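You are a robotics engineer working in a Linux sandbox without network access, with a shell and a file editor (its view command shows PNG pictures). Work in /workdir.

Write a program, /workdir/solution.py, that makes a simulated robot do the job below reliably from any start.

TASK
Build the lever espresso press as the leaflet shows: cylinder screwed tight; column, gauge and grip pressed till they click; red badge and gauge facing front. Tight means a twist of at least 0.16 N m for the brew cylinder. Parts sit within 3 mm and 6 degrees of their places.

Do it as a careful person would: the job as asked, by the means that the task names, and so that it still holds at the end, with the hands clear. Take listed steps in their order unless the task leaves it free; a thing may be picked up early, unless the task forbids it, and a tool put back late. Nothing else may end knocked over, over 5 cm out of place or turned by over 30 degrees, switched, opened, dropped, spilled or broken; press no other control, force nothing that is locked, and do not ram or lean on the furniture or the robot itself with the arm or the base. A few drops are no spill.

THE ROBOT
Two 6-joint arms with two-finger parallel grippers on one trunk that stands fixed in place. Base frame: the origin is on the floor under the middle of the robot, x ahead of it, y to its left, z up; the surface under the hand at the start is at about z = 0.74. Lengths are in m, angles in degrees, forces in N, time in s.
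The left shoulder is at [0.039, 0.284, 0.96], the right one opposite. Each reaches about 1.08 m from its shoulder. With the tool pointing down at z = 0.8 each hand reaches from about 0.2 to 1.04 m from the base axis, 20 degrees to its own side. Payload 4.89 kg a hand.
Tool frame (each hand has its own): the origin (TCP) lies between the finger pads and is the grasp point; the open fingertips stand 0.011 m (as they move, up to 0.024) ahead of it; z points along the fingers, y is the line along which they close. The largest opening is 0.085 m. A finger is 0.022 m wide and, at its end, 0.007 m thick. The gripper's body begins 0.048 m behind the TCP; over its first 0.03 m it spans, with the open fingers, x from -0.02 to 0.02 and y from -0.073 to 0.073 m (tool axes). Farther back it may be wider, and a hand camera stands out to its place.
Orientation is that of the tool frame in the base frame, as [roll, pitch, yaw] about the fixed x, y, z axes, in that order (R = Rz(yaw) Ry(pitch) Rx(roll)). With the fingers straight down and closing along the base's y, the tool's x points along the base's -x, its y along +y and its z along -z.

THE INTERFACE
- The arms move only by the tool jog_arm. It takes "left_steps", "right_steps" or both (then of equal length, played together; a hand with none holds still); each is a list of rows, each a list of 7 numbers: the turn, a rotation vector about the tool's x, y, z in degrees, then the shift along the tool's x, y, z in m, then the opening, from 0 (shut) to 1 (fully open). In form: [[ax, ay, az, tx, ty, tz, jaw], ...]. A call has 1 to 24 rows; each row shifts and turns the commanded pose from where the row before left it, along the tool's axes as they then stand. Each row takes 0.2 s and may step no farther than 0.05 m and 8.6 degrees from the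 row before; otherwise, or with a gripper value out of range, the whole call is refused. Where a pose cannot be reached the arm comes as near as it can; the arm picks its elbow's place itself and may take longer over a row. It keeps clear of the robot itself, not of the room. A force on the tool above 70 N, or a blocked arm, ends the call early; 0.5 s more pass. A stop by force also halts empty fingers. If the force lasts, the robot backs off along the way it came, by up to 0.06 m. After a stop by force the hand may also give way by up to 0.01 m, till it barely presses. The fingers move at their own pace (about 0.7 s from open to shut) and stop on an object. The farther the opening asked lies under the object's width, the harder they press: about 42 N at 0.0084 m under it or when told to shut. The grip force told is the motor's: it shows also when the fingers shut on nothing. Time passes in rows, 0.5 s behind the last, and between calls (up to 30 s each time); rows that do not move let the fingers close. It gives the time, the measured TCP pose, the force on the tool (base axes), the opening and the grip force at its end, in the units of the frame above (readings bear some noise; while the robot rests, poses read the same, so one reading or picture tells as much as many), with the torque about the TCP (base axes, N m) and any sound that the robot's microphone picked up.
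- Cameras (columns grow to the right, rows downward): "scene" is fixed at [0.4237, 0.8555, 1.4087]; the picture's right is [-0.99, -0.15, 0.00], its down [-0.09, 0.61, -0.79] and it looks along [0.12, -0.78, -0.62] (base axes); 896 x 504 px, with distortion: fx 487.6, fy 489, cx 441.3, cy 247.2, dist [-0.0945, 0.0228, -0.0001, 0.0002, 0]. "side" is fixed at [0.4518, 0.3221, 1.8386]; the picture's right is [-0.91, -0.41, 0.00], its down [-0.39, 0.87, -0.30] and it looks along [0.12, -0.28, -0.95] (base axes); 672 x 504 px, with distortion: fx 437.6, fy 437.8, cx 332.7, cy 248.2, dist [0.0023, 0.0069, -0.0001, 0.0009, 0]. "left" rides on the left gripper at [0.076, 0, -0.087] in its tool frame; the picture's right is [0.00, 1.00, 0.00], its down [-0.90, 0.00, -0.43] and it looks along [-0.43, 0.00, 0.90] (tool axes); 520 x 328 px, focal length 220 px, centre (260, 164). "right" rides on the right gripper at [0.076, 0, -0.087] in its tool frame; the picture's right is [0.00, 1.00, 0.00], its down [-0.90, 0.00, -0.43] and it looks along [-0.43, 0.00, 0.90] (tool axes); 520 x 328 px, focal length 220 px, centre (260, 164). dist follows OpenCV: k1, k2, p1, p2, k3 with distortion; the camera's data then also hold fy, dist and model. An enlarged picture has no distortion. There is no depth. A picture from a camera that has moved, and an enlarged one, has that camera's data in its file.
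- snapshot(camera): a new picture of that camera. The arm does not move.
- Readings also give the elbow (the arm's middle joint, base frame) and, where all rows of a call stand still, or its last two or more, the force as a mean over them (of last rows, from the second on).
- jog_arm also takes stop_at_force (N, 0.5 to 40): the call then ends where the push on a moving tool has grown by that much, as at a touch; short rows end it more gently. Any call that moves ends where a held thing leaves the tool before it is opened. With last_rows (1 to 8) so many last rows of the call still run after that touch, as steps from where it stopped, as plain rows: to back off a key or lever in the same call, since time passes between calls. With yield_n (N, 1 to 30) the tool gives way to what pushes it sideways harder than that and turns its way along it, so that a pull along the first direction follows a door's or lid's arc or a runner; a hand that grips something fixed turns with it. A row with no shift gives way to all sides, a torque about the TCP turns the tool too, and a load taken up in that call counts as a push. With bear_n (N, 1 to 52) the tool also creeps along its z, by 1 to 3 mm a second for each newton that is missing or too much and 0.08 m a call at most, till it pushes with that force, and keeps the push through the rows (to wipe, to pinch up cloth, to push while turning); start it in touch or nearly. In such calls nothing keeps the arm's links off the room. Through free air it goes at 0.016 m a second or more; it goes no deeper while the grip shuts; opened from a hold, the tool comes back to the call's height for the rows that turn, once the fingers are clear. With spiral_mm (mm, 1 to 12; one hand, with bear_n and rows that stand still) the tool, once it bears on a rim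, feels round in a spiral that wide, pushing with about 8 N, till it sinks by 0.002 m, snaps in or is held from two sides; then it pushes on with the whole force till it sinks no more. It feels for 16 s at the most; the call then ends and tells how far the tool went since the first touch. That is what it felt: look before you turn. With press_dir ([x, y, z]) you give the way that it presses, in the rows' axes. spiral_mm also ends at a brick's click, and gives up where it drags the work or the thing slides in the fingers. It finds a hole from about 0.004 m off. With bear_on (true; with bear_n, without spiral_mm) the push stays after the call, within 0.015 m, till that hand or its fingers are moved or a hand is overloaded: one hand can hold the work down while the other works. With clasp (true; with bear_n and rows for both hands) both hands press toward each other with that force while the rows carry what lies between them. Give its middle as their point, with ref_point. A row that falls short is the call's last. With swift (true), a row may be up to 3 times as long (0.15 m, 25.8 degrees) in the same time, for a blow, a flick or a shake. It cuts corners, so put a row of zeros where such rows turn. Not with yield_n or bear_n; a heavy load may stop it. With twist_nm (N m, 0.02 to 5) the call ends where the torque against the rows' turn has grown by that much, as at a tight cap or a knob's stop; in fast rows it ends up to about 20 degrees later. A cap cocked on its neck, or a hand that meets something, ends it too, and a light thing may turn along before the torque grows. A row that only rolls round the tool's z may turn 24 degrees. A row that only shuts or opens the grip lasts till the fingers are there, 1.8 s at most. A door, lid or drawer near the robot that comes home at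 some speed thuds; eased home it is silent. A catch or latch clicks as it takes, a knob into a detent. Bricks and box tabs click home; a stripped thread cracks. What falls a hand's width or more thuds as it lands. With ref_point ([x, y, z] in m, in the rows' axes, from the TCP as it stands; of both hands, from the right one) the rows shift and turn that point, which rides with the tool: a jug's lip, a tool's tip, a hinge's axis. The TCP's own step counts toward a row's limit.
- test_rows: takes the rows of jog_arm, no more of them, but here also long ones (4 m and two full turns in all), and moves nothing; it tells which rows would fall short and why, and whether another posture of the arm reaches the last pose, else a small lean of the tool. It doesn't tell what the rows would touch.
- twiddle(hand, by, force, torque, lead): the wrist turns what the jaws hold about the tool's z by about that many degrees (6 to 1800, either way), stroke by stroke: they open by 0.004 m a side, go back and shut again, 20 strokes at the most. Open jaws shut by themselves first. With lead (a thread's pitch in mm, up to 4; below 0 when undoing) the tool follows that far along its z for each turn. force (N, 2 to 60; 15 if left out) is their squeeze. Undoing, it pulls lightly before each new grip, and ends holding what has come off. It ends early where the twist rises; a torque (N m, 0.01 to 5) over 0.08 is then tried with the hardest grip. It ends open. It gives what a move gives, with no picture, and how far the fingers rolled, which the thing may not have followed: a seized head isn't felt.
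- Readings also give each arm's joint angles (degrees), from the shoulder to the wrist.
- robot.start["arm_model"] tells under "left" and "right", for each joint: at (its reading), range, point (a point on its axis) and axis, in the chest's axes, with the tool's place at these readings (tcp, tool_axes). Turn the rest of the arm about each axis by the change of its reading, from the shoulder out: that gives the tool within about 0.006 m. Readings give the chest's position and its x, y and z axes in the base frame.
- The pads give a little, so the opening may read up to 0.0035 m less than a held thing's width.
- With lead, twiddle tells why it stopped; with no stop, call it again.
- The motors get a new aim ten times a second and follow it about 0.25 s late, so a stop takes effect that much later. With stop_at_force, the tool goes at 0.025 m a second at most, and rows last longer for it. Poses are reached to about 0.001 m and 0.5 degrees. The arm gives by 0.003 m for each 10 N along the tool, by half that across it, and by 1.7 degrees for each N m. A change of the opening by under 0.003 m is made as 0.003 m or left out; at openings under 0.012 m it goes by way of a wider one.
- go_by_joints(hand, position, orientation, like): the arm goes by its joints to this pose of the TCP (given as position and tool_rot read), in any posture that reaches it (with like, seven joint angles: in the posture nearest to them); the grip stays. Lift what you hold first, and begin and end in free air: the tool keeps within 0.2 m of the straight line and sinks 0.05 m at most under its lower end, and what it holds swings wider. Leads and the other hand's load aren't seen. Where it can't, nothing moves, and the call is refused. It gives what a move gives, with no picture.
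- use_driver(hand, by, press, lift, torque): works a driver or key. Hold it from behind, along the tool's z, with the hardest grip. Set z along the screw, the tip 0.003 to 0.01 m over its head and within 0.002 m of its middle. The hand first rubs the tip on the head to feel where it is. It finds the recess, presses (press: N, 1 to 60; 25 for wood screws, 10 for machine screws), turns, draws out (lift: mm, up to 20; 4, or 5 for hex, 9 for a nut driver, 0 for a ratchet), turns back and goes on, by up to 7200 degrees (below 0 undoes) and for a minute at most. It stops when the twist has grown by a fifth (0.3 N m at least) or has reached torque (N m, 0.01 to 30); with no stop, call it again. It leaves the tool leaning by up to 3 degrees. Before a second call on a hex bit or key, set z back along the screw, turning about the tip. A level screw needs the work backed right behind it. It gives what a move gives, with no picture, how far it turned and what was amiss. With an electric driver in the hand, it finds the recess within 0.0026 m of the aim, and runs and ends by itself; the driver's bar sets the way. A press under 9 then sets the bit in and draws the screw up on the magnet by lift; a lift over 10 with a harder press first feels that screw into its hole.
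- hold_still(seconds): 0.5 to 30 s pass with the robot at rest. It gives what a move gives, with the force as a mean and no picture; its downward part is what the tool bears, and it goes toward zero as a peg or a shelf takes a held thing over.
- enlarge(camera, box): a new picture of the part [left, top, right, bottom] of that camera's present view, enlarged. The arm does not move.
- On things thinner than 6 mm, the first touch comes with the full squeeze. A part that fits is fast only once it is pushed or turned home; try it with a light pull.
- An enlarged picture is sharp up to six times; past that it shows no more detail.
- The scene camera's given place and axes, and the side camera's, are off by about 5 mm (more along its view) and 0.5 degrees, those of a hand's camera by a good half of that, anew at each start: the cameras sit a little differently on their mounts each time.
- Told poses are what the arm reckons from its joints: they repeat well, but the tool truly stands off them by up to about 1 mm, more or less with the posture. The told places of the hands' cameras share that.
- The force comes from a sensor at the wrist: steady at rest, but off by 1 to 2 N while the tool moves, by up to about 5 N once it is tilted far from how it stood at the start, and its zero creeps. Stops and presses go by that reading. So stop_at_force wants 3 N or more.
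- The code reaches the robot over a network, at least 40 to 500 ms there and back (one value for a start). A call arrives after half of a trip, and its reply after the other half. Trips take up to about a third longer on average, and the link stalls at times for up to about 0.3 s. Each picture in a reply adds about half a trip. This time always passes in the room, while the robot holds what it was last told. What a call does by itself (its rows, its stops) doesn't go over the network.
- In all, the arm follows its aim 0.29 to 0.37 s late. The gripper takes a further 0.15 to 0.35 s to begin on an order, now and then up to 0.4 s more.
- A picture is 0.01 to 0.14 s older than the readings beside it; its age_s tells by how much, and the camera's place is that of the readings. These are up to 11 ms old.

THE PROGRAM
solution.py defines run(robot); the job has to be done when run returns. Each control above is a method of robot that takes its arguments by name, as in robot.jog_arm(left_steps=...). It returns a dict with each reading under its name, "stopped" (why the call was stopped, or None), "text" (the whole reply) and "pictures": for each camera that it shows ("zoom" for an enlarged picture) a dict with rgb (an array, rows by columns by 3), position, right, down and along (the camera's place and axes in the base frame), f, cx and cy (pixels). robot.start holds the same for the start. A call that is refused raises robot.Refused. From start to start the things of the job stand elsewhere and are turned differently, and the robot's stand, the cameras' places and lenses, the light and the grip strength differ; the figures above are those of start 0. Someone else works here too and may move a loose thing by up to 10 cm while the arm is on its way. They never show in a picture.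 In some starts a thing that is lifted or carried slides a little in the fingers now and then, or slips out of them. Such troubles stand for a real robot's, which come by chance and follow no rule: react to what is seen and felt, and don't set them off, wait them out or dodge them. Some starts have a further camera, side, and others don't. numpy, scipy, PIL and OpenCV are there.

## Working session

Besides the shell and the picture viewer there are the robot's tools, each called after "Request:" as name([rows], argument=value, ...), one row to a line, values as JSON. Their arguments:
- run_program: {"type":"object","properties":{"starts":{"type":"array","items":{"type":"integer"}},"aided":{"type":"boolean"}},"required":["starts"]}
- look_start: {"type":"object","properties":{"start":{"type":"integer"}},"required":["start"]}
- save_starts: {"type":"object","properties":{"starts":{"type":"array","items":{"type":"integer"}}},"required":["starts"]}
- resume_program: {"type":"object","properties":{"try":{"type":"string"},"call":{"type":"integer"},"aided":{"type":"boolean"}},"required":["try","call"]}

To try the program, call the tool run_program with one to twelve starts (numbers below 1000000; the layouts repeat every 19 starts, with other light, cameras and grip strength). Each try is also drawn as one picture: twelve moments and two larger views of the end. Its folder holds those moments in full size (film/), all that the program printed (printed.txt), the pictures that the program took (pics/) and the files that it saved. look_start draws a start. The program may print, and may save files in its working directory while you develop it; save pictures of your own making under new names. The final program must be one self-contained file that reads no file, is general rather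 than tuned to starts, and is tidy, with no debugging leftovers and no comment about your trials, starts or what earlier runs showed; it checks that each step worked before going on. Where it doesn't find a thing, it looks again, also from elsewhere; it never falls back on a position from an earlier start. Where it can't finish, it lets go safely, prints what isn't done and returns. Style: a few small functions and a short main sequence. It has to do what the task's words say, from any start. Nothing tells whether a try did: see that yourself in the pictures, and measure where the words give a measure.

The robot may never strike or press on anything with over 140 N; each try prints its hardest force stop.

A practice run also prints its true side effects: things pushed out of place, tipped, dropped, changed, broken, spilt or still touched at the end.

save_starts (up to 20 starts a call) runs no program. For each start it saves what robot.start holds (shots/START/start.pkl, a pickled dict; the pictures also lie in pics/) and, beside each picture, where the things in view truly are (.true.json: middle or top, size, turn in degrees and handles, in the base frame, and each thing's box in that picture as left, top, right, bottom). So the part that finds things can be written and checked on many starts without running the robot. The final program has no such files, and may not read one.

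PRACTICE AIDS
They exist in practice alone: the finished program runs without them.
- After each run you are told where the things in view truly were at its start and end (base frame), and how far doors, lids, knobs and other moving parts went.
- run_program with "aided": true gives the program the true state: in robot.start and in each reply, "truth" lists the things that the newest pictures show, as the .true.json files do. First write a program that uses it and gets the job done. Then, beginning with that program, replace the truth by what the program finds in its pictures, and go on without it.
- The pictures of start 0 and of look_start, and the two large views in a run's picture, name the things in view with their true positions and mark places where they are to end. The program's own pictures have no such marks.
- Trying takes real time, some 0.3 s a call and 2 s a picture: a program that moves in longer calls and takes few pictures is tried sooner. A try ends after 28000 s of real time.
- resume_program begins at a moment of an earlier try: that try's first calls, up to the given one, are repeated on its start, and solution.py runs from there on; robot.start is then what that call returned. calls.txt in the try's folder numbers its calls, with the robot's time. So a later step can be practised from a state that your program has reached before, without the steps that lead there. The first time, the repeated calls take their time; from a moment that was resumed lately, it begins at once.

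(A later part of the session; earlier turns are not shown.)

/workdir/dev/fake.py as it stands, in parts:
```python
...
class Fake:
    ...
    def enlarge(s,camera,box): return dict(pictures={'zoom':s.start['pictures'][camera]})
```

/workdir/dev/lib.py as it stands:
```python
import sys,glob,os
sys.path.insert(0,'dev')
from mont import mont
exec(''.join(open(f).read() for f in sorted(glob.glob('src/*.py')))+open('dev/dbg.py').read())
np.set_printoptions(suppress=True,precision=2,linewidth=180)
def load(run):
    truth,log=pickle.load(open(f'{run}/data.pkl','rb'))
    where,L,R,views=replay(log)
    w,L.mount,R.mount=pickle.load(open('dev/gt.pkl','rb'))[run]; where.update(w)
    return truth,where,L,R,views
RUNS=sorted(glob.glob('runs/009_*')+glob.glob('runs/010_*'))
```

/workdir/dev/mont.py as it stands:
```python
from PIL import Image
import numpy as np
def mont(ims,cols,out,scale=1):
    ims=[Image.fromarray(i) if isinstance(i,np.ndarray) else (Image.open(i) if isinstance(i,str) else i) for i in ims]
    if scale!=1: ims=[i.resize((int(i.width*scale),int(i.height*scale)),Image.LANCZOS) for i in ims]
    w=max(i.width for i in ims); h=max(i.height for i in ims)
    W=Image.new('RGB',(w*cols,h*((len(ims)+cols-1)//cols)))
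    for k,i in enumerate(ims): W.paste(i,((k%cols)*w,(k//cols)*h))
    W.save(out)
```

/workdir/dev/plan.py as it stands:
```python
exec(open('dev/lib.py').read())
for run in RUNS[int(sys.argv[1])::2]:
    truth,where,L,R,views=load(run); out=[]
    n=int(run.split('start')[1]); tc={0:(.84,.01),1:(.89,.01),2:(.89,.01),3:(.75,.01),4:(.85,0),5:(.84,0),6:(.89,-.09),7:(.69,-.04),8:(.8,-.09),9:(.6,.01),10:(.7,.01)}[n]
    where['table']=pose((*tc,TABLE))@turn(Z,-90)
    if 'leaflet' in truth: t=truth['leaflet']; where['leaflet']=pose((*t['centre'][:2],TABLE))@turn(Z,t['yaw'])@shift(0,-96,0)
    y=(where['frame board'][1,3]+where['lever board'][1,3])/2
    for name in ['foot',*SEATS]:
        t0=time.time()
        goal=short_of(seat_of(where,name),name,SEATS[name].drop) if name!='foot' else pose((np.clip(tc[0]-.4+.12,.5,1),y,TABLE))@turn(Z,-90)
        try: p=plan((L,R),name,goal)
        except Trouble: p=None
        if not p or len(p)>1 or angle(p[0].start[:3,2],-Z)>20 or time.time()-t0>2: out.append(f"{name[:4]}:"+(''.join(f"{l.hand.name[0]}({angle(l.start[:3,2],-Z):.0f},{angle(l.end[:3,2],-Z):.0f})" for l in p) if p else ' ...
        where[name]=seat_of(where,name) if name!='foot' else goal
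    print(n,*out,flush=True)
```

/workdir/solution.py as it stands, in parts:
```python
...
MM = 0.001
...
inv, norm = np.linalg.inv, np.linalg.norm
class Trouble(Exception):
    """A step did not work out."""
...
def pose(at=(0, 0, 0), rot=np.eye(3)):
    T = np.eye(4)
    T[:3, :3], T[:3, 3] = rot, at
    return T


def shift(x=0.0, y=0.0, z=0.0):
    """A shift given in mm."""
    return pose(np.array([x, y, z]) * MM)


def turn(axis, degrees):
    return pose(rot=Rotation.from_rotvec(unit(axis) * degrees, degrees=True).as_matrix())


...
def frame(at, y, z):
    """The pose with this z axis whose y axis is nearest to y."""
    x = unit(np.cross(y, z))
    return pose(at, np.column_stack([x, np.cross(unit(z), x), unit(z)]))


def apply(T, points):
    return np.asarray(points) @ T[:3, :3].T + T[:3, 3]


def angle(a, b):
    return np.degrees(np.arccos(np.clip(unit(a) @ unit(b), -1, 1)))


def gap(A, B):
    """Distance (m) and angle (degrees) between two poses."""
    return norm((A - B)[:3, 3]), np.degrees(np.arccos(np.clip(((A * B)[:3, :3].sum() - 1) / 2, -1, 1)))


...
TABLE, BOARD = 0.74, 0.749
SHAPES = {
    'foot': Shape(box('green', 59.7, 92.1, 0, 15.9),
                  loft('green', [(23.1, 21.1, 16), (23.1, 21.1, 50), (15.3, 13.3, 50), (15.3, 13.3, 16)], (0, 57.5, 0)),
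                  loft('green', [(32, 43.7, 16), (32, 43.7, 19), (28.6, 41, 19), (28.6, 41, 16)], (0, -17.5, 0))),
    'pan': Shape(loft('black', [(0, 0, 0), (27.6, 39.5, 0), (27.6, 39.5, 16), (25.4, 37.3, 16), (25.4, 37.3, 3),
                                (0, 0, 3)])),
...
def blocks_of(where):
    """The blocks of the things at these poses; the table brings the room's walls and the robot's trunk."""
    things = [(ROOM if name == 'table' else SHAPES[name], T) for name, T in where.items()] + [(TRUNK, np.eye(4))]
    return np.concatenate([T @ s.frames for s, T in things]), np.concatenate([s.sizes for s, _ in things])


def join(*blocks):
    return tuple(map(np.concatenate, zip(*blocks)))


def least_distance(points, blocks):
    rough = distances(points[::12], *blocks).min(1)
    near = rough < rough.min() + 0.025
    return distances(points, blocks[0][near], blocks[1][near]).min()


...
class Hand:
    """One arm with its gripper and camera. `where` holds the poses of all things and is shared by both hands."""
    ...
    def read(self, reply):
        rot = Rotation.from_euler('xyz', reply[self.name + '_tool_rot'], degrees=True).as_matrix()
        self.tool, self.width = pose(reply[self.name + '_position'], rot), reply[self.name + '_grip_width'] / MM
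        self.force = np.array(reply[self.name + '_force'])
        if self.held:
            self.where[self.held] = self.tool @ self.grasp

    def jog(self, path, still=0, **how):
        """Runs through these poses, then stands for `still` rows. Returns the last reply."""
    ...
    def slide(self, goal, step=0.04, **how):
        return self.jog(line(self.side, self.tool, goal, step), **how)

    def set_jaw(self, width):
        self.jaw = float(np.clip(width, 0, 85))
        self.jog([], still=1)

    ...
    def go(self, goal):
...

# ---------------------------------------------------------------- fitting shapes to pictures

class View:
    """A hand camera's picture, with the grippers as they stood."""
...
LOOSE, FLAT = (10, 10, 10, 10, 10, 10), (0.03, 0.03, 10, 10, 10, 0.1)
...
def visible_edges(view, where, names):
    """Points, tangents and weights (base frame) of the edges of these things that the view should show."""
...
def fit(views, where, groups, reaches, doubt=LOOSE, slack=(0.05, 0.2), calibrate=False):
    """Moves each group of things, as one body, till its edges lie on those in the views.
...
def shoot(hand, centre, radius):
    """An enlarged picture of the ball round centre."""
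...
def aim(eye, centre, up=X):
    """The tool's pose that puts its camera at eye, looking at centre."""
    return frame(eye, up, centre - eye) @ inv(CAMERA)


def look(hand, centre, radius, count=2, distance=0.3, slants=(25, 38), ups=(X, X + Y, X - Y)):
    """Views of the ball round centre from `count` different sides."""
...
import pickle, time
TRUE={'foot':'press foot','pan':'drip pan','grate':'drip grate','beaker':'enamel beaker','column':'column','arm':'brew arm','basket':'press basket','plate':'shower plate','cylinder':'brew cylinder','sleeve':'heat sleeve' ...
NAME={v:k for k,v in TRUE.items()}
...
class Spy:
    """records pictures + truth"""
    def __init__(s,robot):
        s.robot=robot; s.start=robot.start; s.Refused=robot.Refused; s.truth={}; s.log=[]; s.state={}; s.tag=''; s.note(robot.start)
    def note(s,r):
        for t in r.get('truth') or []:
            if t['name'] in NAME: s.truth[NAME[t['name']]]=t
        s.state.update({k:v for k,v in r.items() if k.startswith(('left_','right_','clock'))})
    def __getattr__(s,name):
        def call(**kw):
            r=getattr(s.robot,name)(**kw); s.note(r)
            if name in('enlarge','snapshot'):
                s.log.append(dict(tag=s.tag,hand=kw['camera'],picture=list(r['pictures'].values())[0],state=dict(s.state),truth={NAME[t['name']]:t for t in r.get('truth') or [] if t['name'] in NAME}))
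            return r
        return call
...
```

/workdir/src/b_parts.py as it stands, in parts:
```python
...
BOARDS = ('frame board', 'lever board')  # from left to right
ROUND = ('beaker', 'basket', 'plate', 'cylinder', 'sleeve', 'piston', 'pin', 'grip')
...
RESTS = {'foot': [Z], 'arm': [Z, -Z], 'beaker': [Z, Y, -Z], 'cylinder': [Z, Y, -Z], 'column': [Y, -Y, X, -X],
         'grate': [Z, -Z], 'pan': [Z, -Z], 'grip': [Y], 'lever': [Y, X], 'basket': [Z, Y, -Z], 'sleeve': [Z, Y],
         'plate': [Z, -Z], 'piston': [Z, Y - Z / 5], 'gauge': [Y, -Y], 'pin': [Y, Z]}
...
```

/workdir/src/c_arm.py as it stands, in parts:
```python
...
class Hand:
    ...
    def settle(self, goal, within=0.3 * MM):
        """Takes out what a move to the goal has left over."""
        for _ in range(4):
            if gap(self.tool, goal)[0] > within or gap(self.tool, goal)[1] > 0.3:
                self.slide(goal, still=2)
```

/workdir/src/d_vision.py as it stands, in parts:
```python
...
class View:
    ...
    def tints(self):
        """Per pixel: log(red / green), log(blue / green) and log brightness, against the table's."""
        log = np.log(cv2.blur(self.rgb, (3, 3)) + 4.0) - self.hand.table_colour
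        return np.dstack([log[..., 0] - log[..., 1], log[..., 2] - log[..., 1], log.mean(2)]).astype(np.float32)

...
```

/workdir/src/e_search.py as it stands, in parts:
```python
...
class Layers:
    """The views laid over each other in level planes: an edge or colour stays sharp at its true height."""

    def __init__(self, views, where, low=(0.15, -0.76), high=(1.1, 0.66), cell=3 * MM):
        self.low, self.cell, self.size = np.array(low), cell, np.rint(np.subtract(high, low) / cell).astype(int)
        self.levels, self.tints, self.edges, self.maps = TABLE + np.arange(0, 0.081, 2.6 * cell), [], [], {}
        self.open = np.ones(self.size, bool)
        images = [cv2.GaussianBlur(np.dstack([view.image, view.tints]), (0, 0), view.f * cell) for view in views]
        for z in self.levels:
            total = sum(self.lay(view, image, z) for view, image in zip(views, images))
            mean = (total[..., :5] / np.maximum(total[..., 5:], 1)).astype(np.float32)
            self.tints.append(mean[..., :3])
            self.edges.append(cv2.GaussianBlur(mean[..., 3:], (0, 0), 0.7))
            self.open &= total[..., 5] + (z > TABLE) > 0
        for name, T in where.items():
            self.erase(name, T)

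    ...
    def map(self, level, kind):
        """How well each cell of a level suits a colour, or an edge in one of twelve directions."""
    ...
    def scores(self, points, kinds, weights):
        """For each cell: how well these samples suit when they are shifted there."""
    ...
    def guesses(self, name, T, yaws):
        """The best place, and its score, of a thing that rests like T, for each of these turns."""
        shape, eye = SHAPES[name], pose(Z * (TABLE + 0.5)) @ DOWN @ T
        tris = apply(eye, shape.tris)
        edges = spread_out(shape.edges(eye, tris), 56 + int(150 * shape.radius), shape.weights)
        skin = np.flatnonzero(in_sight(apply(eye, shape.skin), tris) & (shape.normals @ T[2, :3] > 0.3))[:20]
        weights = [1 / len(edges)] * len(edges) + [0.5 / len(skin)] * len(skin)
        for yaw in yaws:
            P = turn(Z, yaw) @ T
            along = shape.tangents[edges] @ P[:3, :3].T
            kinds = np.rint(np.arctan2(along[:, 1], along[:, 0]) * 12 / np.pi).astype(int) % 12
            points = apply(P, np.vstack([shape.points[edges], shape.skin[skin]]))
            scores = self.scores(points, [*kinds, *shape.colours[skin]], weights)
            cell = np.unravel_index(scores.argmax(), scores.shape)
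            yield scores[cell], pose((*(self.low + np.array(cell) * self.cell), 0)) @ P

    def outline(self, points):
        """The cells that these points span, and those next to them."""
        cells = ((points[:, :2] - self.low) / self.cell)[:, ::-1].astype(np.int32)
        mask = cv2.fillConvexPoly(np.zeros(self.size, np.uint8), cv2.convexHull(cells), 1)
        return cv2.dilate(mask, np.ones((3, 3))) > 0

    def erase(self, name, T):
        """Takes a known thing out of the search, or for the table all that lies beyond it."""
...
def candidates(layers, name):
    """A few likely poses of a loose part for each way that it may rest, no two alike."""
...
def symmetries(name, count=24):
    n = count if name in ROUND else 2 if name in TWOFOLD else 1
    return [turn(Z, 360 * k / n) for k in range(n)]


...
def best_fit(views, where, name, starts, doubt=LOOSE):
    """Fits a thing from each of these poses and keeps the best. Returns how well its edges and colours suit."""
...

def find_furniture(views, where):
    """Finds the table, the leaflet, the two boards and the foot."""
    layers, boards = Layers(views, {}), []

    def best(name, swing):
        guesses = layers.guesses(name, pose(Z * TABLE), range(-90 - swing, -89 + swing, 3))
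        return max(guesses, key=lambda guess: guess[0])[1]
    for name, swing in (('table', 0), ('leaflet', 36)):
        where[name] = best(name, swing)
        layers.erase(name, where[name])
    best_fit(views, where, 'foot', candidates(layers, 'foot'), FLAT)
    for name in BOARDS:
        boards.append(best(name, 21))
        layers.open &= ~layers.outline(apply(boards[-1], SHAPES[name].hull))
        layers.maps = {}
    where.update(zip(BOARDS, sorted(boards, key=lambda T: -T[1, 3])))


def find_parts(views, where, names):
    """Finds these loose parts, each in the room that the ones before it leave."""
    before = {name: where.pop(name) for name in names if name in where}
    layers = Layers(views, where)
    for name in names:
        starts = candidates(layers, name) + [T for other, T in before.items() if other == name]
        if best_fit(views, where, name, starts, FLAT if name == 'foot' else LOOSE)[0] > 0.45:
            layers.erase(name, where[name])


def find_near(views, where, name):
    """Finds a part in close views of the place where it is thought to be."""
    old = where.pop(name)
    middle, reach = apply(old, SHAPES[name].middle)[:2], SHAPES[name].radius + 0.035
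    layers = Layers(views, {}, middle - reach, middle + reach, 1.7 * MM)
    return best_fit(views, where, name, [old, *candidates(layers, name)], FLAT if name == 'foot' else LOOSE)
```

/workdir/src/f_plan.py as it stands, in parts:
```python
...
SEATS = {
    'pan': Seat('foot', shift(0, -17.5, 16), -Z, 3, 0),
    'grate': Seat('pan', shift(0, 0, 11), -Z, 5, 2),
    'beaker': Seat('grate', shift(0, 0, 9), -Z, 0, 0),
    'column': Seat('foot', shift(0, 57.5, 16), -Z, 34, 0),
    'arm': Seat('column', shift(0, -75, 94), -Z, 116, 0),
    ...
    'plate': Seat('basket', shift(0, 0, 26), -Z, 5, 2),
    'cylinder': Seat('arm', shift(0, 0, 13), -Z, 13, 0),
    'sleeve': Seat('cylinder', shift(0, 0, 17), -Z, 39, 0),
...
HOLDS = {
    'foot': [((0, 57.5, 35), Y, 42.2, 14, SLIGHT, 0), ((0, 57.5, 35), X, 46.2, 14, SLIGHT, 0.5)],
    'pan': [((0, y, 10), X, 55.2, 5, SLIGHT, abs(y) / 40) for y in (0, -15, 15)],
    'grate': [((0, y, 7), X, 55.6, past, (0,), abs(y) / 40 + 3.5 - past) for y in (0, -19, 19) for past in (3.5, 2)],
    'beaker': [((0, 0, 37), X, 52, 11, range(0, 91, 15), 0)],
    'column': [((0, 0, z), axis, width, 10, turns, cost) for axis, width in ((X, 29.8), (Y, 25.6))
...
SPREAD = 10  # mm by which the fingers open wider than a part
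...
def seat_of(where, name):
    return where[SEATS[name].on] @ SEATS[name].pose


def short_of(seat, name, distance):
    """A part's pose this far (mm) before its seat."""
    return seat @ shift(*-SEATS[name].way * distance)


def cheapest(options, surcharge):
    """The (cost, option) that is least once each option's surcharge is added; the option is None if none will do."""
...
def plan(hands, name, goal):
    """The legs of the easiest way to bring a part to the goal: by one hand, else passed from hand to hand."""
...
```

```bash
cd /workdir && python3 - <<'E'
s=open('src/e_search.py').read()
i=s.index("def find_furniture"); j=s.index("def find_parts")
s=s[:i]+'''def find_furniture(views, where):
    """Finds the table, the leaflet, the two boards and the foot."""
    layers, boards = Layers(views, {}), []

    def best(name, swing):
        guesses = layers.guesses(name, pose(Z * TABLE), range(-90 - swing, -89 + swing, 3))
        return max(guesses, key=lambda guess: guess[0])[1]
    top = (np.max([layers.map(0, colour) for colour in ('wood', 'board', 'green')], 0) - 0.3) * layers.open
    covered = cv2.boxFilter(top, -1, (int(1.2 / layers.cell), int(0.8 / layers.cell)), borderType=cv2.BORDER_CONSTANT)
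    where['table'] = pose(layers.peak(covered) + Z * TABLE) @ turn(Z, -90)
    layers.erase('table', where['table'])
    where['leaflet'] = best('leaflet', 36)
    layers.erase('leaflet', where['leaflet'])
    best_fit(views, where, 'foot', candidates(layers, 'foot'), FLAT)
    for name in BOARDS:
        boards.append(best(name, 21))
        layers.open &= ~layers.outline(apply(boards[-1], SHAPES[name].hull))
        layers.maps = {}
    where.update(zip(BOARDS, sorted(boards, key=lambda T: -T[1, 3])))


'''+s[j:]
s=s.replace("""            cell = np.unravel_index(scores.argmax(), scores.shape)
            yield scores[cell], pose((*(self.low + np.array(cell) * self.cell), 0)) @ P
""","""            yield scores.max(), pose(self.peak(scores)) @ P

    def peak(self, scores):
        return np.append(self.low + np.array(np.unravel_index(scores.argmax(), scores.shape)) * self.cell, 0)
""")
s=s.replace("high=(1.1, 0.66)","high=(1.15, 0.66)")
open('src/e_search.py','w').write(s)
E
cat > src/g_act.py <<'E'


# ---------------------------------------------------------------- looking round

def survey(hands):
    """Pictures of the whole table from above."""
    views = []
    for hand in hands[::-1]:
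        hand.go(hand.home)
    for hand, lanes in zip(hands, ((0.42, 0.15), (-0.35, -0.1))):
        stops = [(x, y, ahead) for y, order in zip(lanes, (1, -1))
                 for x, ahead in ((0.3, 0.1), (0.5, 0.1), (0.7, 0.1), (0.7, 0.3))[::order]]
        for x, y, ahead in stops:
            eye = np.array([x, y, 1.18])
            hand.slide(aim(eye, eye + (ahead, 0, -0.44)), still=2)
            views.append(View(hand.robot.enlarge(camera=hand.name, box=[87, 20, 433, 238])['pictures']['zoom'], hand))
        hand.go(hand.home)
        pixels = np.vstack([view.rgb.reshape(-1, 3)[::50] for view in views if view.hand is hand])
        hand.table_colour = np.median(np.log(pixels + 4.0), 0)
    return views


def calibrate(hands, views):
    """Learns how the cameras truly sit on the hands, by looking at the foot with the wrists turned in three ways."""
    where, close = hands[0].where, []
    for hand in hands:
        for up, distance, count in ((Y, 0.22, 1), (X, 0.36, 2), (-Y, 0.22, 1)):
            close += look(hand, middle_of(where, 'foot'), 0.11, count, distance, ups=(up,))
        hand.go(hand.home)
    fit(views + close, where, [[name] for name in ('foot', *BOARDS)], (16, 10, 6, 3, 2, 1), FLAT, (0.6, 4), True)


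def middle_of(where, name):
    return apply(where[name], SHAPES[name].middle)


def foot_spot(where):
    """A free place between the boards where the foot's front faces the robot."""
    front, y = where['table'][0, 3] - 0.4, np.mean([where[board][1, 3] for board in BOARDS])
    x = np.clip(0.55, front + 0.12, front + 0.25)
    blocks = blocks_of({name: T for name, T in where.items() if name not in ('foot', 'table')})
    options = [(np.hypot(dx, 2 * dy), pose((x + dx, y + dy, TABLE)) @ turn(Z, -90))
               for dx, dy in product(np.arange(front + 0.11 - x, 0.3, 0.015), np.arange(-0.06, 0.061, 0.015))]

    def crowding(T):
        room = least_distance(apply(T, SHAPES['foot'].hull), blocks)
        return 5 * max(0.04 - room, 0) if room > 5 * MM else np.inf
    return cheapest(options, crowding)[1]


# ---------------------------------------------------------------- handling

def refit(views, where, name, reaches=(5, 3, 1.5, 0.8)):
    return fit(views, where, [[name]], reaches, FLAT if name == 'foot' else LOOSE)[0][0]


def close_in(hand, name, hold, tool, helpers=()):
    """Comes up to a part, looks at it once more and takes hold of it."""
    where = hand.where
    hand.set_jaw(hold.width + SPREAD)
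    hand.go(tool @ shift(z=-40), still=2)
    before, views = where[name], [shoot(h, tool[:3, 3], 0.045) for h in (hand, *helpers)]
    share = fit(views, where, [[name]], (4, 2, 1), (1, 1, 1, 1.5, 1.5, 1.5))[0][0]
    LOG(f'pre-grasp {share:.2f}', views, [name], before)
    tool = where[name] @ inv(before) @ tool
    hand.slide(tool @ shift(z=-12), step=0.015, still=1)
    if hand.slide(tool, step=0.006, stop_at_force=6, still=1)['stopped']:
        LOG(f'touched {gap(hand.tool, tool)}')
    hand.settle(tool, 0.6 * MM)
    hand.set_jaw(0)
    LOG(f'width {hand.width:.1f} of {hold.width} force {hand.force}')
    if not -4.5 < hand.width - hold.width < 2:
        raise Trouble(f'the fingers missed the {name}')
    hand.held, hand.grasp = name, inv(tool) @ where[name]


def let_go(hand):
    hand.held = None
    hand.set_jaw(hand.width + SPREAD + 2)
    hand.slide(hand.tool @ shift(z=-40), step=0.015)


def fetch(legs, name):
    """Picks a part up, and passes it on where the plan says so. Returns the hand that has it."""
    hand, hold, start, end = legs[0]
    hand.other.go(hand.other.home)
    close_in(hand, name, hold, start)
    hand.slide(shift(z=30) @ hand.tool, step=0.01)
    for leg in legs[1:]:
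        hand.go(end)
        close_in(leg.hand, name, leg.hold, leg.start, [hand])
        let_go(hand)
        hand.go(hand.home)
        hand = leg.hand
    return hand


def nearest_seat(where, name):
    """The seat of a part, turned about its own axis as the part is, as far as that makes no difference."""
    seat, T = seat_of(where, name), where[name]
    if name in ROUND:
        return frame(seat[:3, 3], T[:3, 1], seat[:3, 2])
    return min((seat @ S for S in symmetries(name)), key=lambda P: gap(P, T)[1])


def built_before(name):
    names = ['foot', *SEATS]
    return names[:names.index(name)]


def mouth(where, name):
    """The point where a part meets its seat."""
    seat = SEATS[name]
    lead = {'arm': (0, 60, 0), 'lever': (0, -9, 25), 'pin': (0, 0, 44)}.get(name, (0, 0, 0))
    return apply(short_of(seat_of(where, name), name, seat.depth), np.array(lead) * MM)


def line_up(hand, name, end):
    """Brings the held part just before its seat, by what both cameras show of the two."""
    where, seat, watcher = hand.where, SEATS[name], hand.other
    final = end @ hand.grasp
    hand.go(short_of(final, name, seat.depth + 20 - seat.drop) @ inv(hand.grasp), still=2)
    hand.bound_for = [end, end @ shift(z=-40)]
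    look(watcher, mouth(where, name), 0.05, 1, 0.24, (70, 58))
    hand.bound_for = []
    for reaches in ((6, 3, 1.5, 0.8), (2, 1, 0.6)):
        views = [shoot(hand, mouth(where, name), 0.06), shoot(watcher, mouth(where, name), 0.045)]
        before = where[name]
        share = fit(views, where, [[name], built_before(name)], reaches, [(3, 3, 3, 3, 3, 3), (0.3, 0.3, 0.7, 2, 2, 2)])[0]
        hand.grasp = inv(hand.tool) @ where[name]
        LOG(f'line up {share}', views, [name, *built_before(name)], before)
        goal = short_of(nearest_seat(where, name), name, seat.depth + 4) @ inv(hand.grasp)
        hand.slide(goal, step=0.01, still=2)
        hand.settle(goal)


def left_to_go(hand, name):
    """How far (mm) the held part still is from its seat."""
    return apply(inv(hand.where[name]), nearest_seat(hand.where, name)[:3, 3]) @ SEATS[name].way / MM


def insert(hand, name):
    """Slides the held part home; where it catches on the rim, feels for the hole."""
    where, seat = hand.where, SEATS[name]
    for _ in range(3):
        goal = short_of(nearest_seat(where, name), name, seat.drop or -2) @ inv(hand.grasp)
        reply = hand.slide(goal, step=0.005, stop_at_force=6, still=1)
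        LOG(f'insert left {left_to_go(hand, name):.1f} force {hand.force} {reply["stopped"]}', text=reply)
        if left_to_go(hand, name) < max(seat.drop + 1.5, min(2.5, seat.depth / 2), 8 * (name in ('column', 'grip'))):
            return
        reply = hand.jog([], still=4, bear_n=8, spiral_mm=3, press_dir=(hand.grasp[:3, :3] @ seat.way).tolist())
        LOG(f'spiral left {left_to_go(hand, name):.1f} force {hand.force}', text=reply)


def check(hand, name):
    where = hand.where
    where[name] = nearest_seat(where, name)
    before, centre = where[name], middle_of(where, name)
    hand.jog([], still=1)
    views = [shoot(h, centre, SHAPES[name].radius + 0.02) for h in (hand, hand.other)]
    share = fit(views, where, [[name], built_before(name)], (5, 3, 1.5, 0.8), [(3, 3, 3, 3, 3, 3), (0.3, 0.3, 0.7, 2, 2, 2)])[0]
    LOG(f'check {share}', views, [name, *built_before(name)], nearest_seat(where, name))


def inspect(hands, name):
    where = hands[0].where
    centre = middle_of(where, name)
    hand = min(hands, key=lambda h: abs(centre[1] - 0.3 * h.side))
    hand.other.go(hand.other.home)
    before, views = where[name], look(hand, centre, SHAPES[name].radius + 0.012, 3 if name in ('pin', 'grip') else 2)
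    LOG(f'inspect {np.round(find_near(views, where, name), 2)}', views, [name], before)


def move_foot(hands):
    where, goal = hands[0].where, foot_spot(hands[0].where)
    legs = plan(hands, 'foot', goal)
    hand = fetch(legs, 'foot')
    hand.go(shift(z=15) @ legs[-1].end)
    hand.slide(shift(z=-3) @ legs[-1].end, step=0.005, stop_at_force=12)
    let_go(hand)
    where['foot'] = goal
    views = look(hand, middle_of(where, 'foot'), 0.11)
    LOG(f'foot {refit(views, where, "foot"):.2f}', views, ['foot'], goal)


def bring(hands, name):
    where = hands[0].where
    inspect(hands, name)
    legs = plan(hands, name, short_of(seat_of(where, name), name, SEATS[name].drop))
    LOG('plan ' + ' '.join(f'{l.hand.name}({angle(l.start[:3,2],-Z):.0f},{angle(l.end[:3,2],-Z):.0f})' for l in legs))
    hand = fetch(legs, name)
    line_up(hand, name, legs[-1].end)
    return hand
E
cat > dev/dbg.py <<'E'


# ---- dev helpers
import pickle, time, os, traceback
np.set_printoptions(suppress=True,precision=2,linewidth=180)
TRUE={'foot':'press foot','pan':'drip pan','grate':'drip grate','beaker':'enamel beaker','column':'column','arm':'brew arm','basket':'press basket','plate':'shower plate','cylinder':'brew cylinder','sleeve':'heat sleeve','piston':'piston','gauge':'pressure gauge','lever':'lever','pin':'hinge pin','grip':'lever grip','frame board':'frame board','lever board':'lever board','leaflet':'press leaflet'}
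NAME={v:k for k,v in TRUE.items()}
def from_truth(n,t):
    R=turn(Z,t['yaw'])@turn(X,t['tilt'])
    return pose(np.array(t['centre'])-R[:3,:3]@SHAPES[n].middle,R[:3,:3])
class Spy:
    """records pictures + truth"""
    me=None
    def __init__(s,robot):
        s.robot=robot; s.start=robot.start; s.Refused=robot.Refused; s.truth={}; s.log=[]; s.state={}; s.tag=''; s.calls=0; s.shots=0; s.note(robot.start); Spy.me=s
    def note(s,r):
        for t in r.get('truth') or []:
            if t['name'] in NAME: s.truth[NAME[t['name']]]=t
        s.state.update({k:v for k,v in r.items() if k.startswith(('left_','right_','clock'))})
    def __getattr__(s,name):
        def call(**kw):
            s.calls+=1
            r=getattr(s.robot,name)(**kw); s.note(r)
            if name in('enlarge','snapshot'):
                s.log.append(dict(tag=s.tag,hand=kw['camera'],picture=list(r['pictures'].values())[0],state=dict(s.state),truth={NAME[t['name']]:t for t in r.get('truth') or [] if t['name'] in NAME}))
            else:
                said=[l for l in r['text'].split('\n') if not l.startswith(('left_','right_','clock','chest'))]
                if any(w in l for l in said for w in('sound','click','thud','crack','heard')): print(f'   [{s.calls}] SOUND',said)
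            return r
        return call
def draw(view, where, names, scale=1, gamma=0.75):
    im = cv2.resize((255 * (view.rgb / 255.) ** gamma).astype(np.uint8), None, fx=scale, fy=scale, interpolation=cv2.INTER_CUBIC)
    if names:
        uv = (view.pixels(apply(inv(view.camera), visible_edges(view, where, names)[:, :3])) + 0.5) * scale - 0.5
        for u, v in uv:
            if abs(u) < 5000 and abs(v) < 5000: cv2.circle(im, (int(u * 16), int(v * 16)), 12, (255, 0, 255), -1, cv2.LINE_AA, 4)
    return im
def LOG(msg,views=(),names=(),before=None,text=None):
    s=Spy.me
    if s is None: return
    if views:
        where=views[0].hand.where; n=names[0]
        if before is not None:
            D=inv(before)@where[n]
            msg+=f' moved {apply(D,SHAPES[n].middle)*1000-SHAPES[n].middle*1000} {Rotation.from_matrix(D[:3,:3]).as_rotvec(degrees=True)}'
        if n in s.truth and s.log and n in s.log[-1]['truth']: msg+=f' vs truth {np.round((apply(where[n],SHAPES[n].middle)-s.truth[n]["centre"])*1000,1)} tilt {s.truth[n]["tilt"]}'
        cv2.imwrite(f'v{s.calls:04d}_{s.tag}_{msg.split()[0]}.jpg',np.hstack([draw(v,where,[m for m in names if m in where]) for v in views[:3]])[...,::-1])
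    if text: msg+=' '+' | '.join(l for l in text['text'].split('\n') if l and not l.startswith(('left_','right_','clock','chest')))[:300]
    print(f'[{s.calls}] {s.tag}: {msg}',flush=True)
def two_hands(robot):
    where={}
    L,R=Hand(robot,'left',where),Hand(robot,'right',where); L.other,R.other=R,L
    return where,L,R
def replay(log):
    class Rb: start=log[0]['state']
    where,L,R=two_hands(Rb); views=[]
    for e in log:
        L.read(e['state']); R.read(e['state'])
        v=View(e['picture'],L if e['hand']=='left' else R); v.tag=e['tag']; v.truth=e['truth']; views.append(v)
    return where,L,R,views
KEEP=('jaw','mount','held','grasp','table_colour','tool','width','force')
def save(hands,label):
    s=Spy.me; pickle.dump((s.calls,hands[0].where,[{k:getattr(h,k) for k in KEEP} for h in hands],s.state,s.truth),open(f'state_{label}.pkl','wb'))
def restore(robot,blob):
    import base64
    calls,w,hs,state,truth=pickle.loads(base64.b64decode(blob)); robot.calls=calls; robot.start=state; robot.state=dict(state); robot.truth=truth
    where,L,R=two_hands(robot); where.update(w)
    for h,d in zip((L,R),hs): h.__dict__.update(d)
    return where,L,R
E
cat > dev/mk.sh <<'E'
#!/bin/bash
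# mk.sh script [run label]  -> solution.py (optionally with the state to resume from)
cd /workdir; cat src/*.py dev/dbg.py "$1" > solution.py
if [ -n "$2" ]; then python3 - "$2" "$3" <<'P'
import sys,base64,pickle
b=open(f'runs/{sys.argv[1]}/state_{sys.argv[2]}.pkl','rb').read()
open('solution.py','a').write(f"\nBLOB={base64.b64encode(b)!r}\nFROM={sys.argv[2]!r}\n"); print('resume',sys.argv[1],'call',pickle.loads(b)[0])
P
else echo -e "\nBLOB=FROM=None" >> solution.py; fi
E
cat > dev/m1.py <<'E'
def run(robot):
    robot=Spy(robot)
    if BLOB: where,L,R=restore(robot,BLOB)
    else: where,L,R=two_hands(robot)
    hands=(L,R); order=['foot',*SEATS]
    try:
        if not BLOB:
            robot.tag='survey'; views=survey(hands); find_furniture(views,where)
            robot.tag='calib'; calibrate(hands,views); find_parts(views,where,list(RESTS)[1:])
            print('table',where['table'][:2,3])
            for n,t in robot.truth.items():
                d=norm(apply(where[n],(0,.096,0) if n=='leaflet' else SHAPES[n].middle)[:2]-t['centre'][:2])
                if d>.012:
                    print('WRONG',n,round(d*1000))
                    if n in RESTS: where[n]=from_truth(n,t)
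        for name in order[order.index(FROM or 'foot'):order.index('column')+1]:
            save(hands,name); robot.tag=name
            if name=='foot': move_foot(hands); continue
            hand=bring(hands,name)
            insert(hand,name)
            let_go(hand)
            check(hand,name)
    except Exception: traceback.print_exc()
    finally:
        pickle.dump((robot.truth,robot.log),open('data.pkl','wb'))
E
bash dev/mk.sh dev/m1.py
```

```text
(no output)
```

Request:
run_program(starts=[1], aided=true)

```text
start 1: the program ran to its end; ended at 449 s after 263 calls; force stops 0; side effects: none; picture: runs/011_start1/film.png
truly, at the start (base frame, m): press foot middle [0.774, 0.033, 0.765], turned 42.0 degrees; drip pan middle [0.616, 0.45, 0.757], turned 6.0 degrees; drip grate middle [0.597, 0.318, 0.753], turned -90.0 degrees; enamel beaker middle [0.56, 0.217, 0.774], turned 75.0 degrees; brew arm middle [0.735, 0.244, 0.766], turned -61.0 degrees; press basket middle [0.607, -0.157, 0.764], turned 61.0 degrees; shower plate middle [0.614, -0.247, 0.753], turned -89.0 degrees; heat sleeve middle [0.703, -0.163, 0.764], turned -89.0 degrees; piston middle [0.69, -0.243, 0.782], turned 96.0 degrees; lever middle [0.772, -0.234, 0.759], turned 1.0 degrees; hinge pin middle [0.826, -0.308, 0.758], turned -179.0 degrees; column middle [0.835, 0.394, 0.763], turned -31.0 degrees; brew cylinder middle [0.638, -0.344, 0.777], turned -53.0 degrees; pressure gauge middle [0.796, -0.361, 0.758], turned 8.0 degrees; lever grip middle [0.824, -0.186, 0.762], turned 1.0 degrees; lever board middle [0.714, -0.251, 0.749], turned -89.0 degrees
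truly, at the end (base frame, m): press foot middle [0.604, 0.035, 0.765], turned -90.0 degrees; drip pan middle [0.586, 0.032, 0.769], turned -90.0 degrees; drip grate middle [0.586, 0.032, 0.776], turned -90.0 degrees; enamel beaker middle [0.585, 0.035, 0.805], turned 59.0 degrees; brew arm middle [0.735, 0.244, 0.766], turned -61.0 degrees; press basket middle [0.607, -0.157, 0.764], turned 61.0 degrees; shower plate middle [0.614, -0.247, 0.753], turned -89.0 degrees; heat sleeve middle [0.703, -0.163, 0.764], turned -89.0 degrees; piston middle [0.69, -0.243, 0.782], turned 96.0 degrees; lever middle [0.772, -0.234, 0.759], turned 1.0 degrees; hinge pin middle [0.826, -0.308, 0.758], turned -179.0 degrees; column middle [0.661, 0.034, 0.864], turned -90.0 degrees; brew cylinder middle [0.638, -0.344, 0.777], turned -53.0 degrees; pressure gauge middle [0.796, -0.361, 0.758], turned 8.0 degrees; lever grip middle [0.824, -0.186, 0.762], turned 1.0 degrees; frame board middle [0.682, 0.318, 0.757], turned -90.0 degrees
dth 30.0 of 29.8 force [ 0.  -1.7 -1.5]
[222] column: pre-grasp 0.73 moved [0.1  0.78 0.47] [ 0.1  -0.14 -0.2 ] vs truth [-0.7 -0.4 -0.4] tilt 32
[229] column: width 30.0 of 29.8 force [ 1.  -1.1  1.1]
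[241] column: line up [0.78 0.48] moved [-0.4   0.76  1.02] [-0.29 -0.16 -0.14] vs truth [0.1 0.8 0.3] tilt 3
[248] column: line up [0.81 0.52] moved [ 0.44  0.11 -0.15] [0.05 0.02 0.02] vs truth [0.3 0.8 0.5] tilt 3
[254] column: insert left 18.3 force [ 0.2 -0.7 -3.2] stopped in row 6 (right hand): the force on the tool changed by as much as was asked; the commanded pose now lies on the row's line, as far along as the tool got right joints allow a turn about the tool's z of: [140.0, -200.0] | stopped in row 6 (right hand): the force on the tool changed by as much as was asked; the commanded pose now lies on the row's line, as far along as the tool got
[255] column: spiral left 9.2 force [ 0.2  0.  -3.3] right joints allow a turn about the tool's z of: [140.0, -200.0] | the right tool went since the first touch: [-0.0006, -0.0021, -0.0092] | stopped in row 4 (right hand): it sank and bears again, or is held from two sides; the commanded pose is now the measured one
[256] column: insert left 8.7 force [ 0.2  0.7 -3.1] stopped in row 3 (right hand): the force on the tool changed by as much as was asked; the commanded pose now lies on the row's line, as far along as the tool got right joints allow a turn about the tool's z of: [140.0, -200.0] | stopped in row 3 (right hand): the force on the tool changed by as much as was asked; the commanded pose now lies on the row's line, as far along as the tool got
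[257] column: spiral left 0.7 force [-0.3  0.2 -1.3] right joints allow a turn about the tool's z of: [140.0, -200.0] | the right tool went since the first touch: [-0.0019, -0.0023, -0.008] | stopped in row 4 (right hand): it sank and bears again, or is held from two sides; the commanded pose is now the measured one
[258] column: insert left 0.9 force [ 0.  -0.1 -2.6] stopped in row 3 (right hand): the force on the tool changed by as much as was asked; the commanded pose now lies on the row's line, as far along as the tool got right joints allow a turn about the tool's z of: [140.0, -200.0] | stopped in row 3 (right hand): the force on the tool changed by as much as was asked; the commanded pose now lies on the row's line, as far along as the tool got
[263] column: check [0.35 0.6 ] moved [ 1.84 -2.81  2.85] [ 2.05 -0.97 -1.55] vs truth [-0.8  3.2  3.4] tilt 0
```

```bash
cd /workdir && sed 's/right joints allow[^|]*|//; s/left joints allow[^|]*|//' runs/011_start1/printed.txt | cut -c1-210 | head -50; ls runs/011_start1
```

```text
table [0.88 0.01]
[60] foot: pre-grasp 0.62 moved [-0.12 -0.02  0.36] [-0.25  0.03 -0.03] vs truth [-0.2 -0.2  0.1] tilt 0
[67] foot: width 42.4 of 42.2 force [ 0.3 -3.3  9.6]
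[78] foot: foot 0.61 moved [-1.36  0.1  -0.04] [ 0.    0.   -0.27] vs truth [ 0.1 -0.4 -0. ] tilt 0
[83] pan: inspect [0.67 0.67] moved [0.77 1.   0.41] [ 0.38 -0.8   0.34] vs truth [-0.2 -0.5 -0.9] tilt 12
[83] pan: plan left(12,0)
[87] pan: pre-grasp 0.63 moved [-0.26 -0.46  1.21] [ 1.35  0.18 -0.16] vs truth [0.  0.2 0.1] tilt 12
[90] pan: width 55.9 of 55.2 force [-0.6  1.6  0.3]
[98] pan: line up [0.62 0.45] moved [-0.66 -0.96 -1.49] [-1.24  0.59 -0.  ] vs truth [-0.2 -0.8 -1. ] tilt 1
[105] pan: line up [0.56 0.43] moved [0.09 0.3  0.4 ] [0.36 0.14 0.1 ] vs truth [ 0.3 -0.1 -0.4] tilt 0
[111] pan: insert left 0.6 force [0.3 0.7 0.4] stopped in row 3 (left hand): the force on the tool changed by as much as was asked; the commanded pose now lies on the row's line, as far along as the tool got  s
[116] pan: check [0.59 0.36] moved [-2.41  0.09  0.16] [-0.53  2.3   0.55] vs truth [-0.1  0.1 -0.1] tilt 5
[121] grate: inspect [0.85 0.82] moved [-0.1  -0.22 -0.95] [0.25 0.07 0.1 ] vs truth [-0.  -0.7  0.3] tilt 0
[121] grate: plan left(0,4)
[125] grate: pre-grasp 0.79 moved [ 0.17  0.   -0.52] [-0.37  0.05 -0.08] vs truth [-0.  -0.6 -0.3] tilt 0
[130] grate: width 55.9 of 55.6 force [-0.1  0.   0.8]
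[138] grate: line up [0.83 0.49] moved [-0.11 -0.2   0.22] [0.23 0.09 0.15] vs truth [-0.3 -0.2 -0.4] tilt 4
[145] grate: line up [0.83 0.49] moved [ 0.21  0.35 -0.18] [ 0.18  0.29 -0.03] vs truth [-0.   0.3  0.3] tilt 4
[151] grate: insert left 1.5 force [ 0.2  0.5 -0.4] None left joints allow a turn about the tool's z of: [190.0, -150.0]
[156] grate: check [0.83 0.41] moved [-0.17  0.14 -0.68] [-0.18  0.37 -0.11] vs truth [-0.6 -0.1  0.3] tilt 5
[161] beaker: inspect [0.77 0.5 ] moved [-0.17 -0.19 -0.01] [-0.34  0.37  0.8 ] vs truth [-0.3  0.1 -0.1] tilt 0
[161] beaker: plan left(0,5)
[165] beaker: pre-grasp 0.68 moved [ 0.04 -0.02  0.08] [-0.06 -0.25 -0.04] vs truth [-0.3  0.2 -0. ] tilt 0
[171] beaker: width 51.2 of 52 force [-0.1 -0.6 -0.5]
[179] beaker: line up [0.7  0.65] moved [-0.19  0.41  0.82] [ 0.33 -0.14 -0.08] vs truth [ 0.1 -0.2  0.5] tilt 5
[186] beaker: line up [0.72 0.6 ] moved [ 0.01 -0.13 -0.05] [-0.01 -0.15 -0.13] vs truth [0.1 0.5 0.5] tilt 6
[192] beaker: insert left 0.1 force [0.1 0.6 0.2] stopped in row 3 (left hand): the force on the tool changed by as much as was asked; the commanded pose now lies on the row's line, as far along as the tool got
[197] beaker: check [0.68 0.52] moved [-0.57 -0.33 -0.81] [-0.18 -0.42  0.  ] vs truth [ 0.2 -0.5  0.2] tilt 5
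[202] column: inspect [0.74 0.64] moved [ 0.16 -0.09 -0.08] [-0.27 -0.17 -0.76] vs truth [-0.2 -0.  -0.6] tilt 87
[202] column: plan left(29,28) right(47,14)
[207] column: pre-grasp 0.82 moved [-0.05 -0.01  0.38] [ 0.11  0.11 -0.68] vs truth [-0.4 -0.3 -0.5] tilt 87
[214] column: width 30.0 of 29.8 force [ 0.  -1.7 -1.5]
[222] column: pre-grasp 0.73 moved [0.1  0.78 0.47] [ 0.1  -0.14 -0.2 ] vs truth [-0.7 -0.4 -0.4] tilt 32
[229] column: width 30.0 of 29.8 force [ 1.  -1.1  1.1]
[241] column: line up [0.78 0.48] moved [-0.4   0.76  1.02] [-0.29 -0.16 -0.14] vs truth [0.1 0.8 0.3] tilt 3
[248] column: line up [0.81 0.52] moved [ 0.44  0.11 -0.15] [0.05 0.02 0.02] vs truth [0.3 0.8 0.5] tilt 3
[254] column: insert left 18.3 force [ 0.2 -0.7 -3.2] stopped in row 6 (right hand): the force on the tool changed by as much as was asked; the commanded pose now lies on the row's line, as far along as the too
[255] column: spiral left 9.2 force [ 0.2  0.  -3.3]  the right tool went since the first touch: [-0.0006, -0.0021, -0.0092] | stopped in row 4 (right hand): it sank and bears again, or is held from two sides; 
[256] column: insert left 8.7 force [ 0.2  0.7 -3.1] stopped in row 3 (right hand): the force on the tool changed by as much as was asked; the commanded pose now lies on the row's line, as far along as the tool
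[257] column: spiral left 0.7 force [-0.3  0.2 -1.3]  the right tool went since the first touch: [-0.0019, -0.0023, -0.008] | stopped in row 4 (right hand): it sank and bears again, or is held from two sides; t
[258] column: insert left 0.9 force [ 0.  -0.1 -2.6] stopped in row 3 (right hand): the force on the tool changed by as much as was asked; the commanded pose now lies on the row's line, as far along as the tool
[263] column: check [0.35 0.6 ] moved [ 1.84 -2.81  2.85] [ 2.05 -0.97 -1.55] vs truth [-0.8  3.2  3.4] tilt 0
calls.txt
data.pkl
film
film.png
pics
printed.txt
solution.py
state_beaker.pkl
state_column.pkl
state_foot.pkl
state_grate.pkl
state_pan.pkl
v0060_foot_pre-grasp.jpg
v0078_foot_foot.jpg
v0083_pan_inspect.jpg
v0087_pan_pre-grasp.jpg
v0098_pan_line.jpg
v0105_pan_line.jpg
v0116_pan_check.jpg
v0121_grate_inspect.jpg
v0125_grate_pre-grasp.jpg
v0138_grate_line.jpg
v0145_grate_line.jpg
v0156_grate_check.jpg
v0161_beaker_inspect.jpg
v0165_beaker_pre-grasp.jpg
v0179_beaker_line.jpg
v0186_beaker_line.jpg
v0197_beaker_check.jpg
v0202_column_inspect.jpg
v0207_column_pre-grasp.jpg
v0222_column_pre-grasp.jpg
v0241_column_line.jpg
v0248_column_line.jpg
v0263_column_check.jpg
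```

```bash
cd /workdir && python3 -c "
import sys; sys.path.insert(0,'dev')
from mont import mont
r='runs/011_start1/'
mont([r+f for f in ['v0098_pan_line.jpg','v0105_pan_line.jpg','v0116_pan_check.jpg','v0248_column_line.jpg','v0263_column_check.jpg']],1,'tmp.png')"
```

```text
(no output)
```

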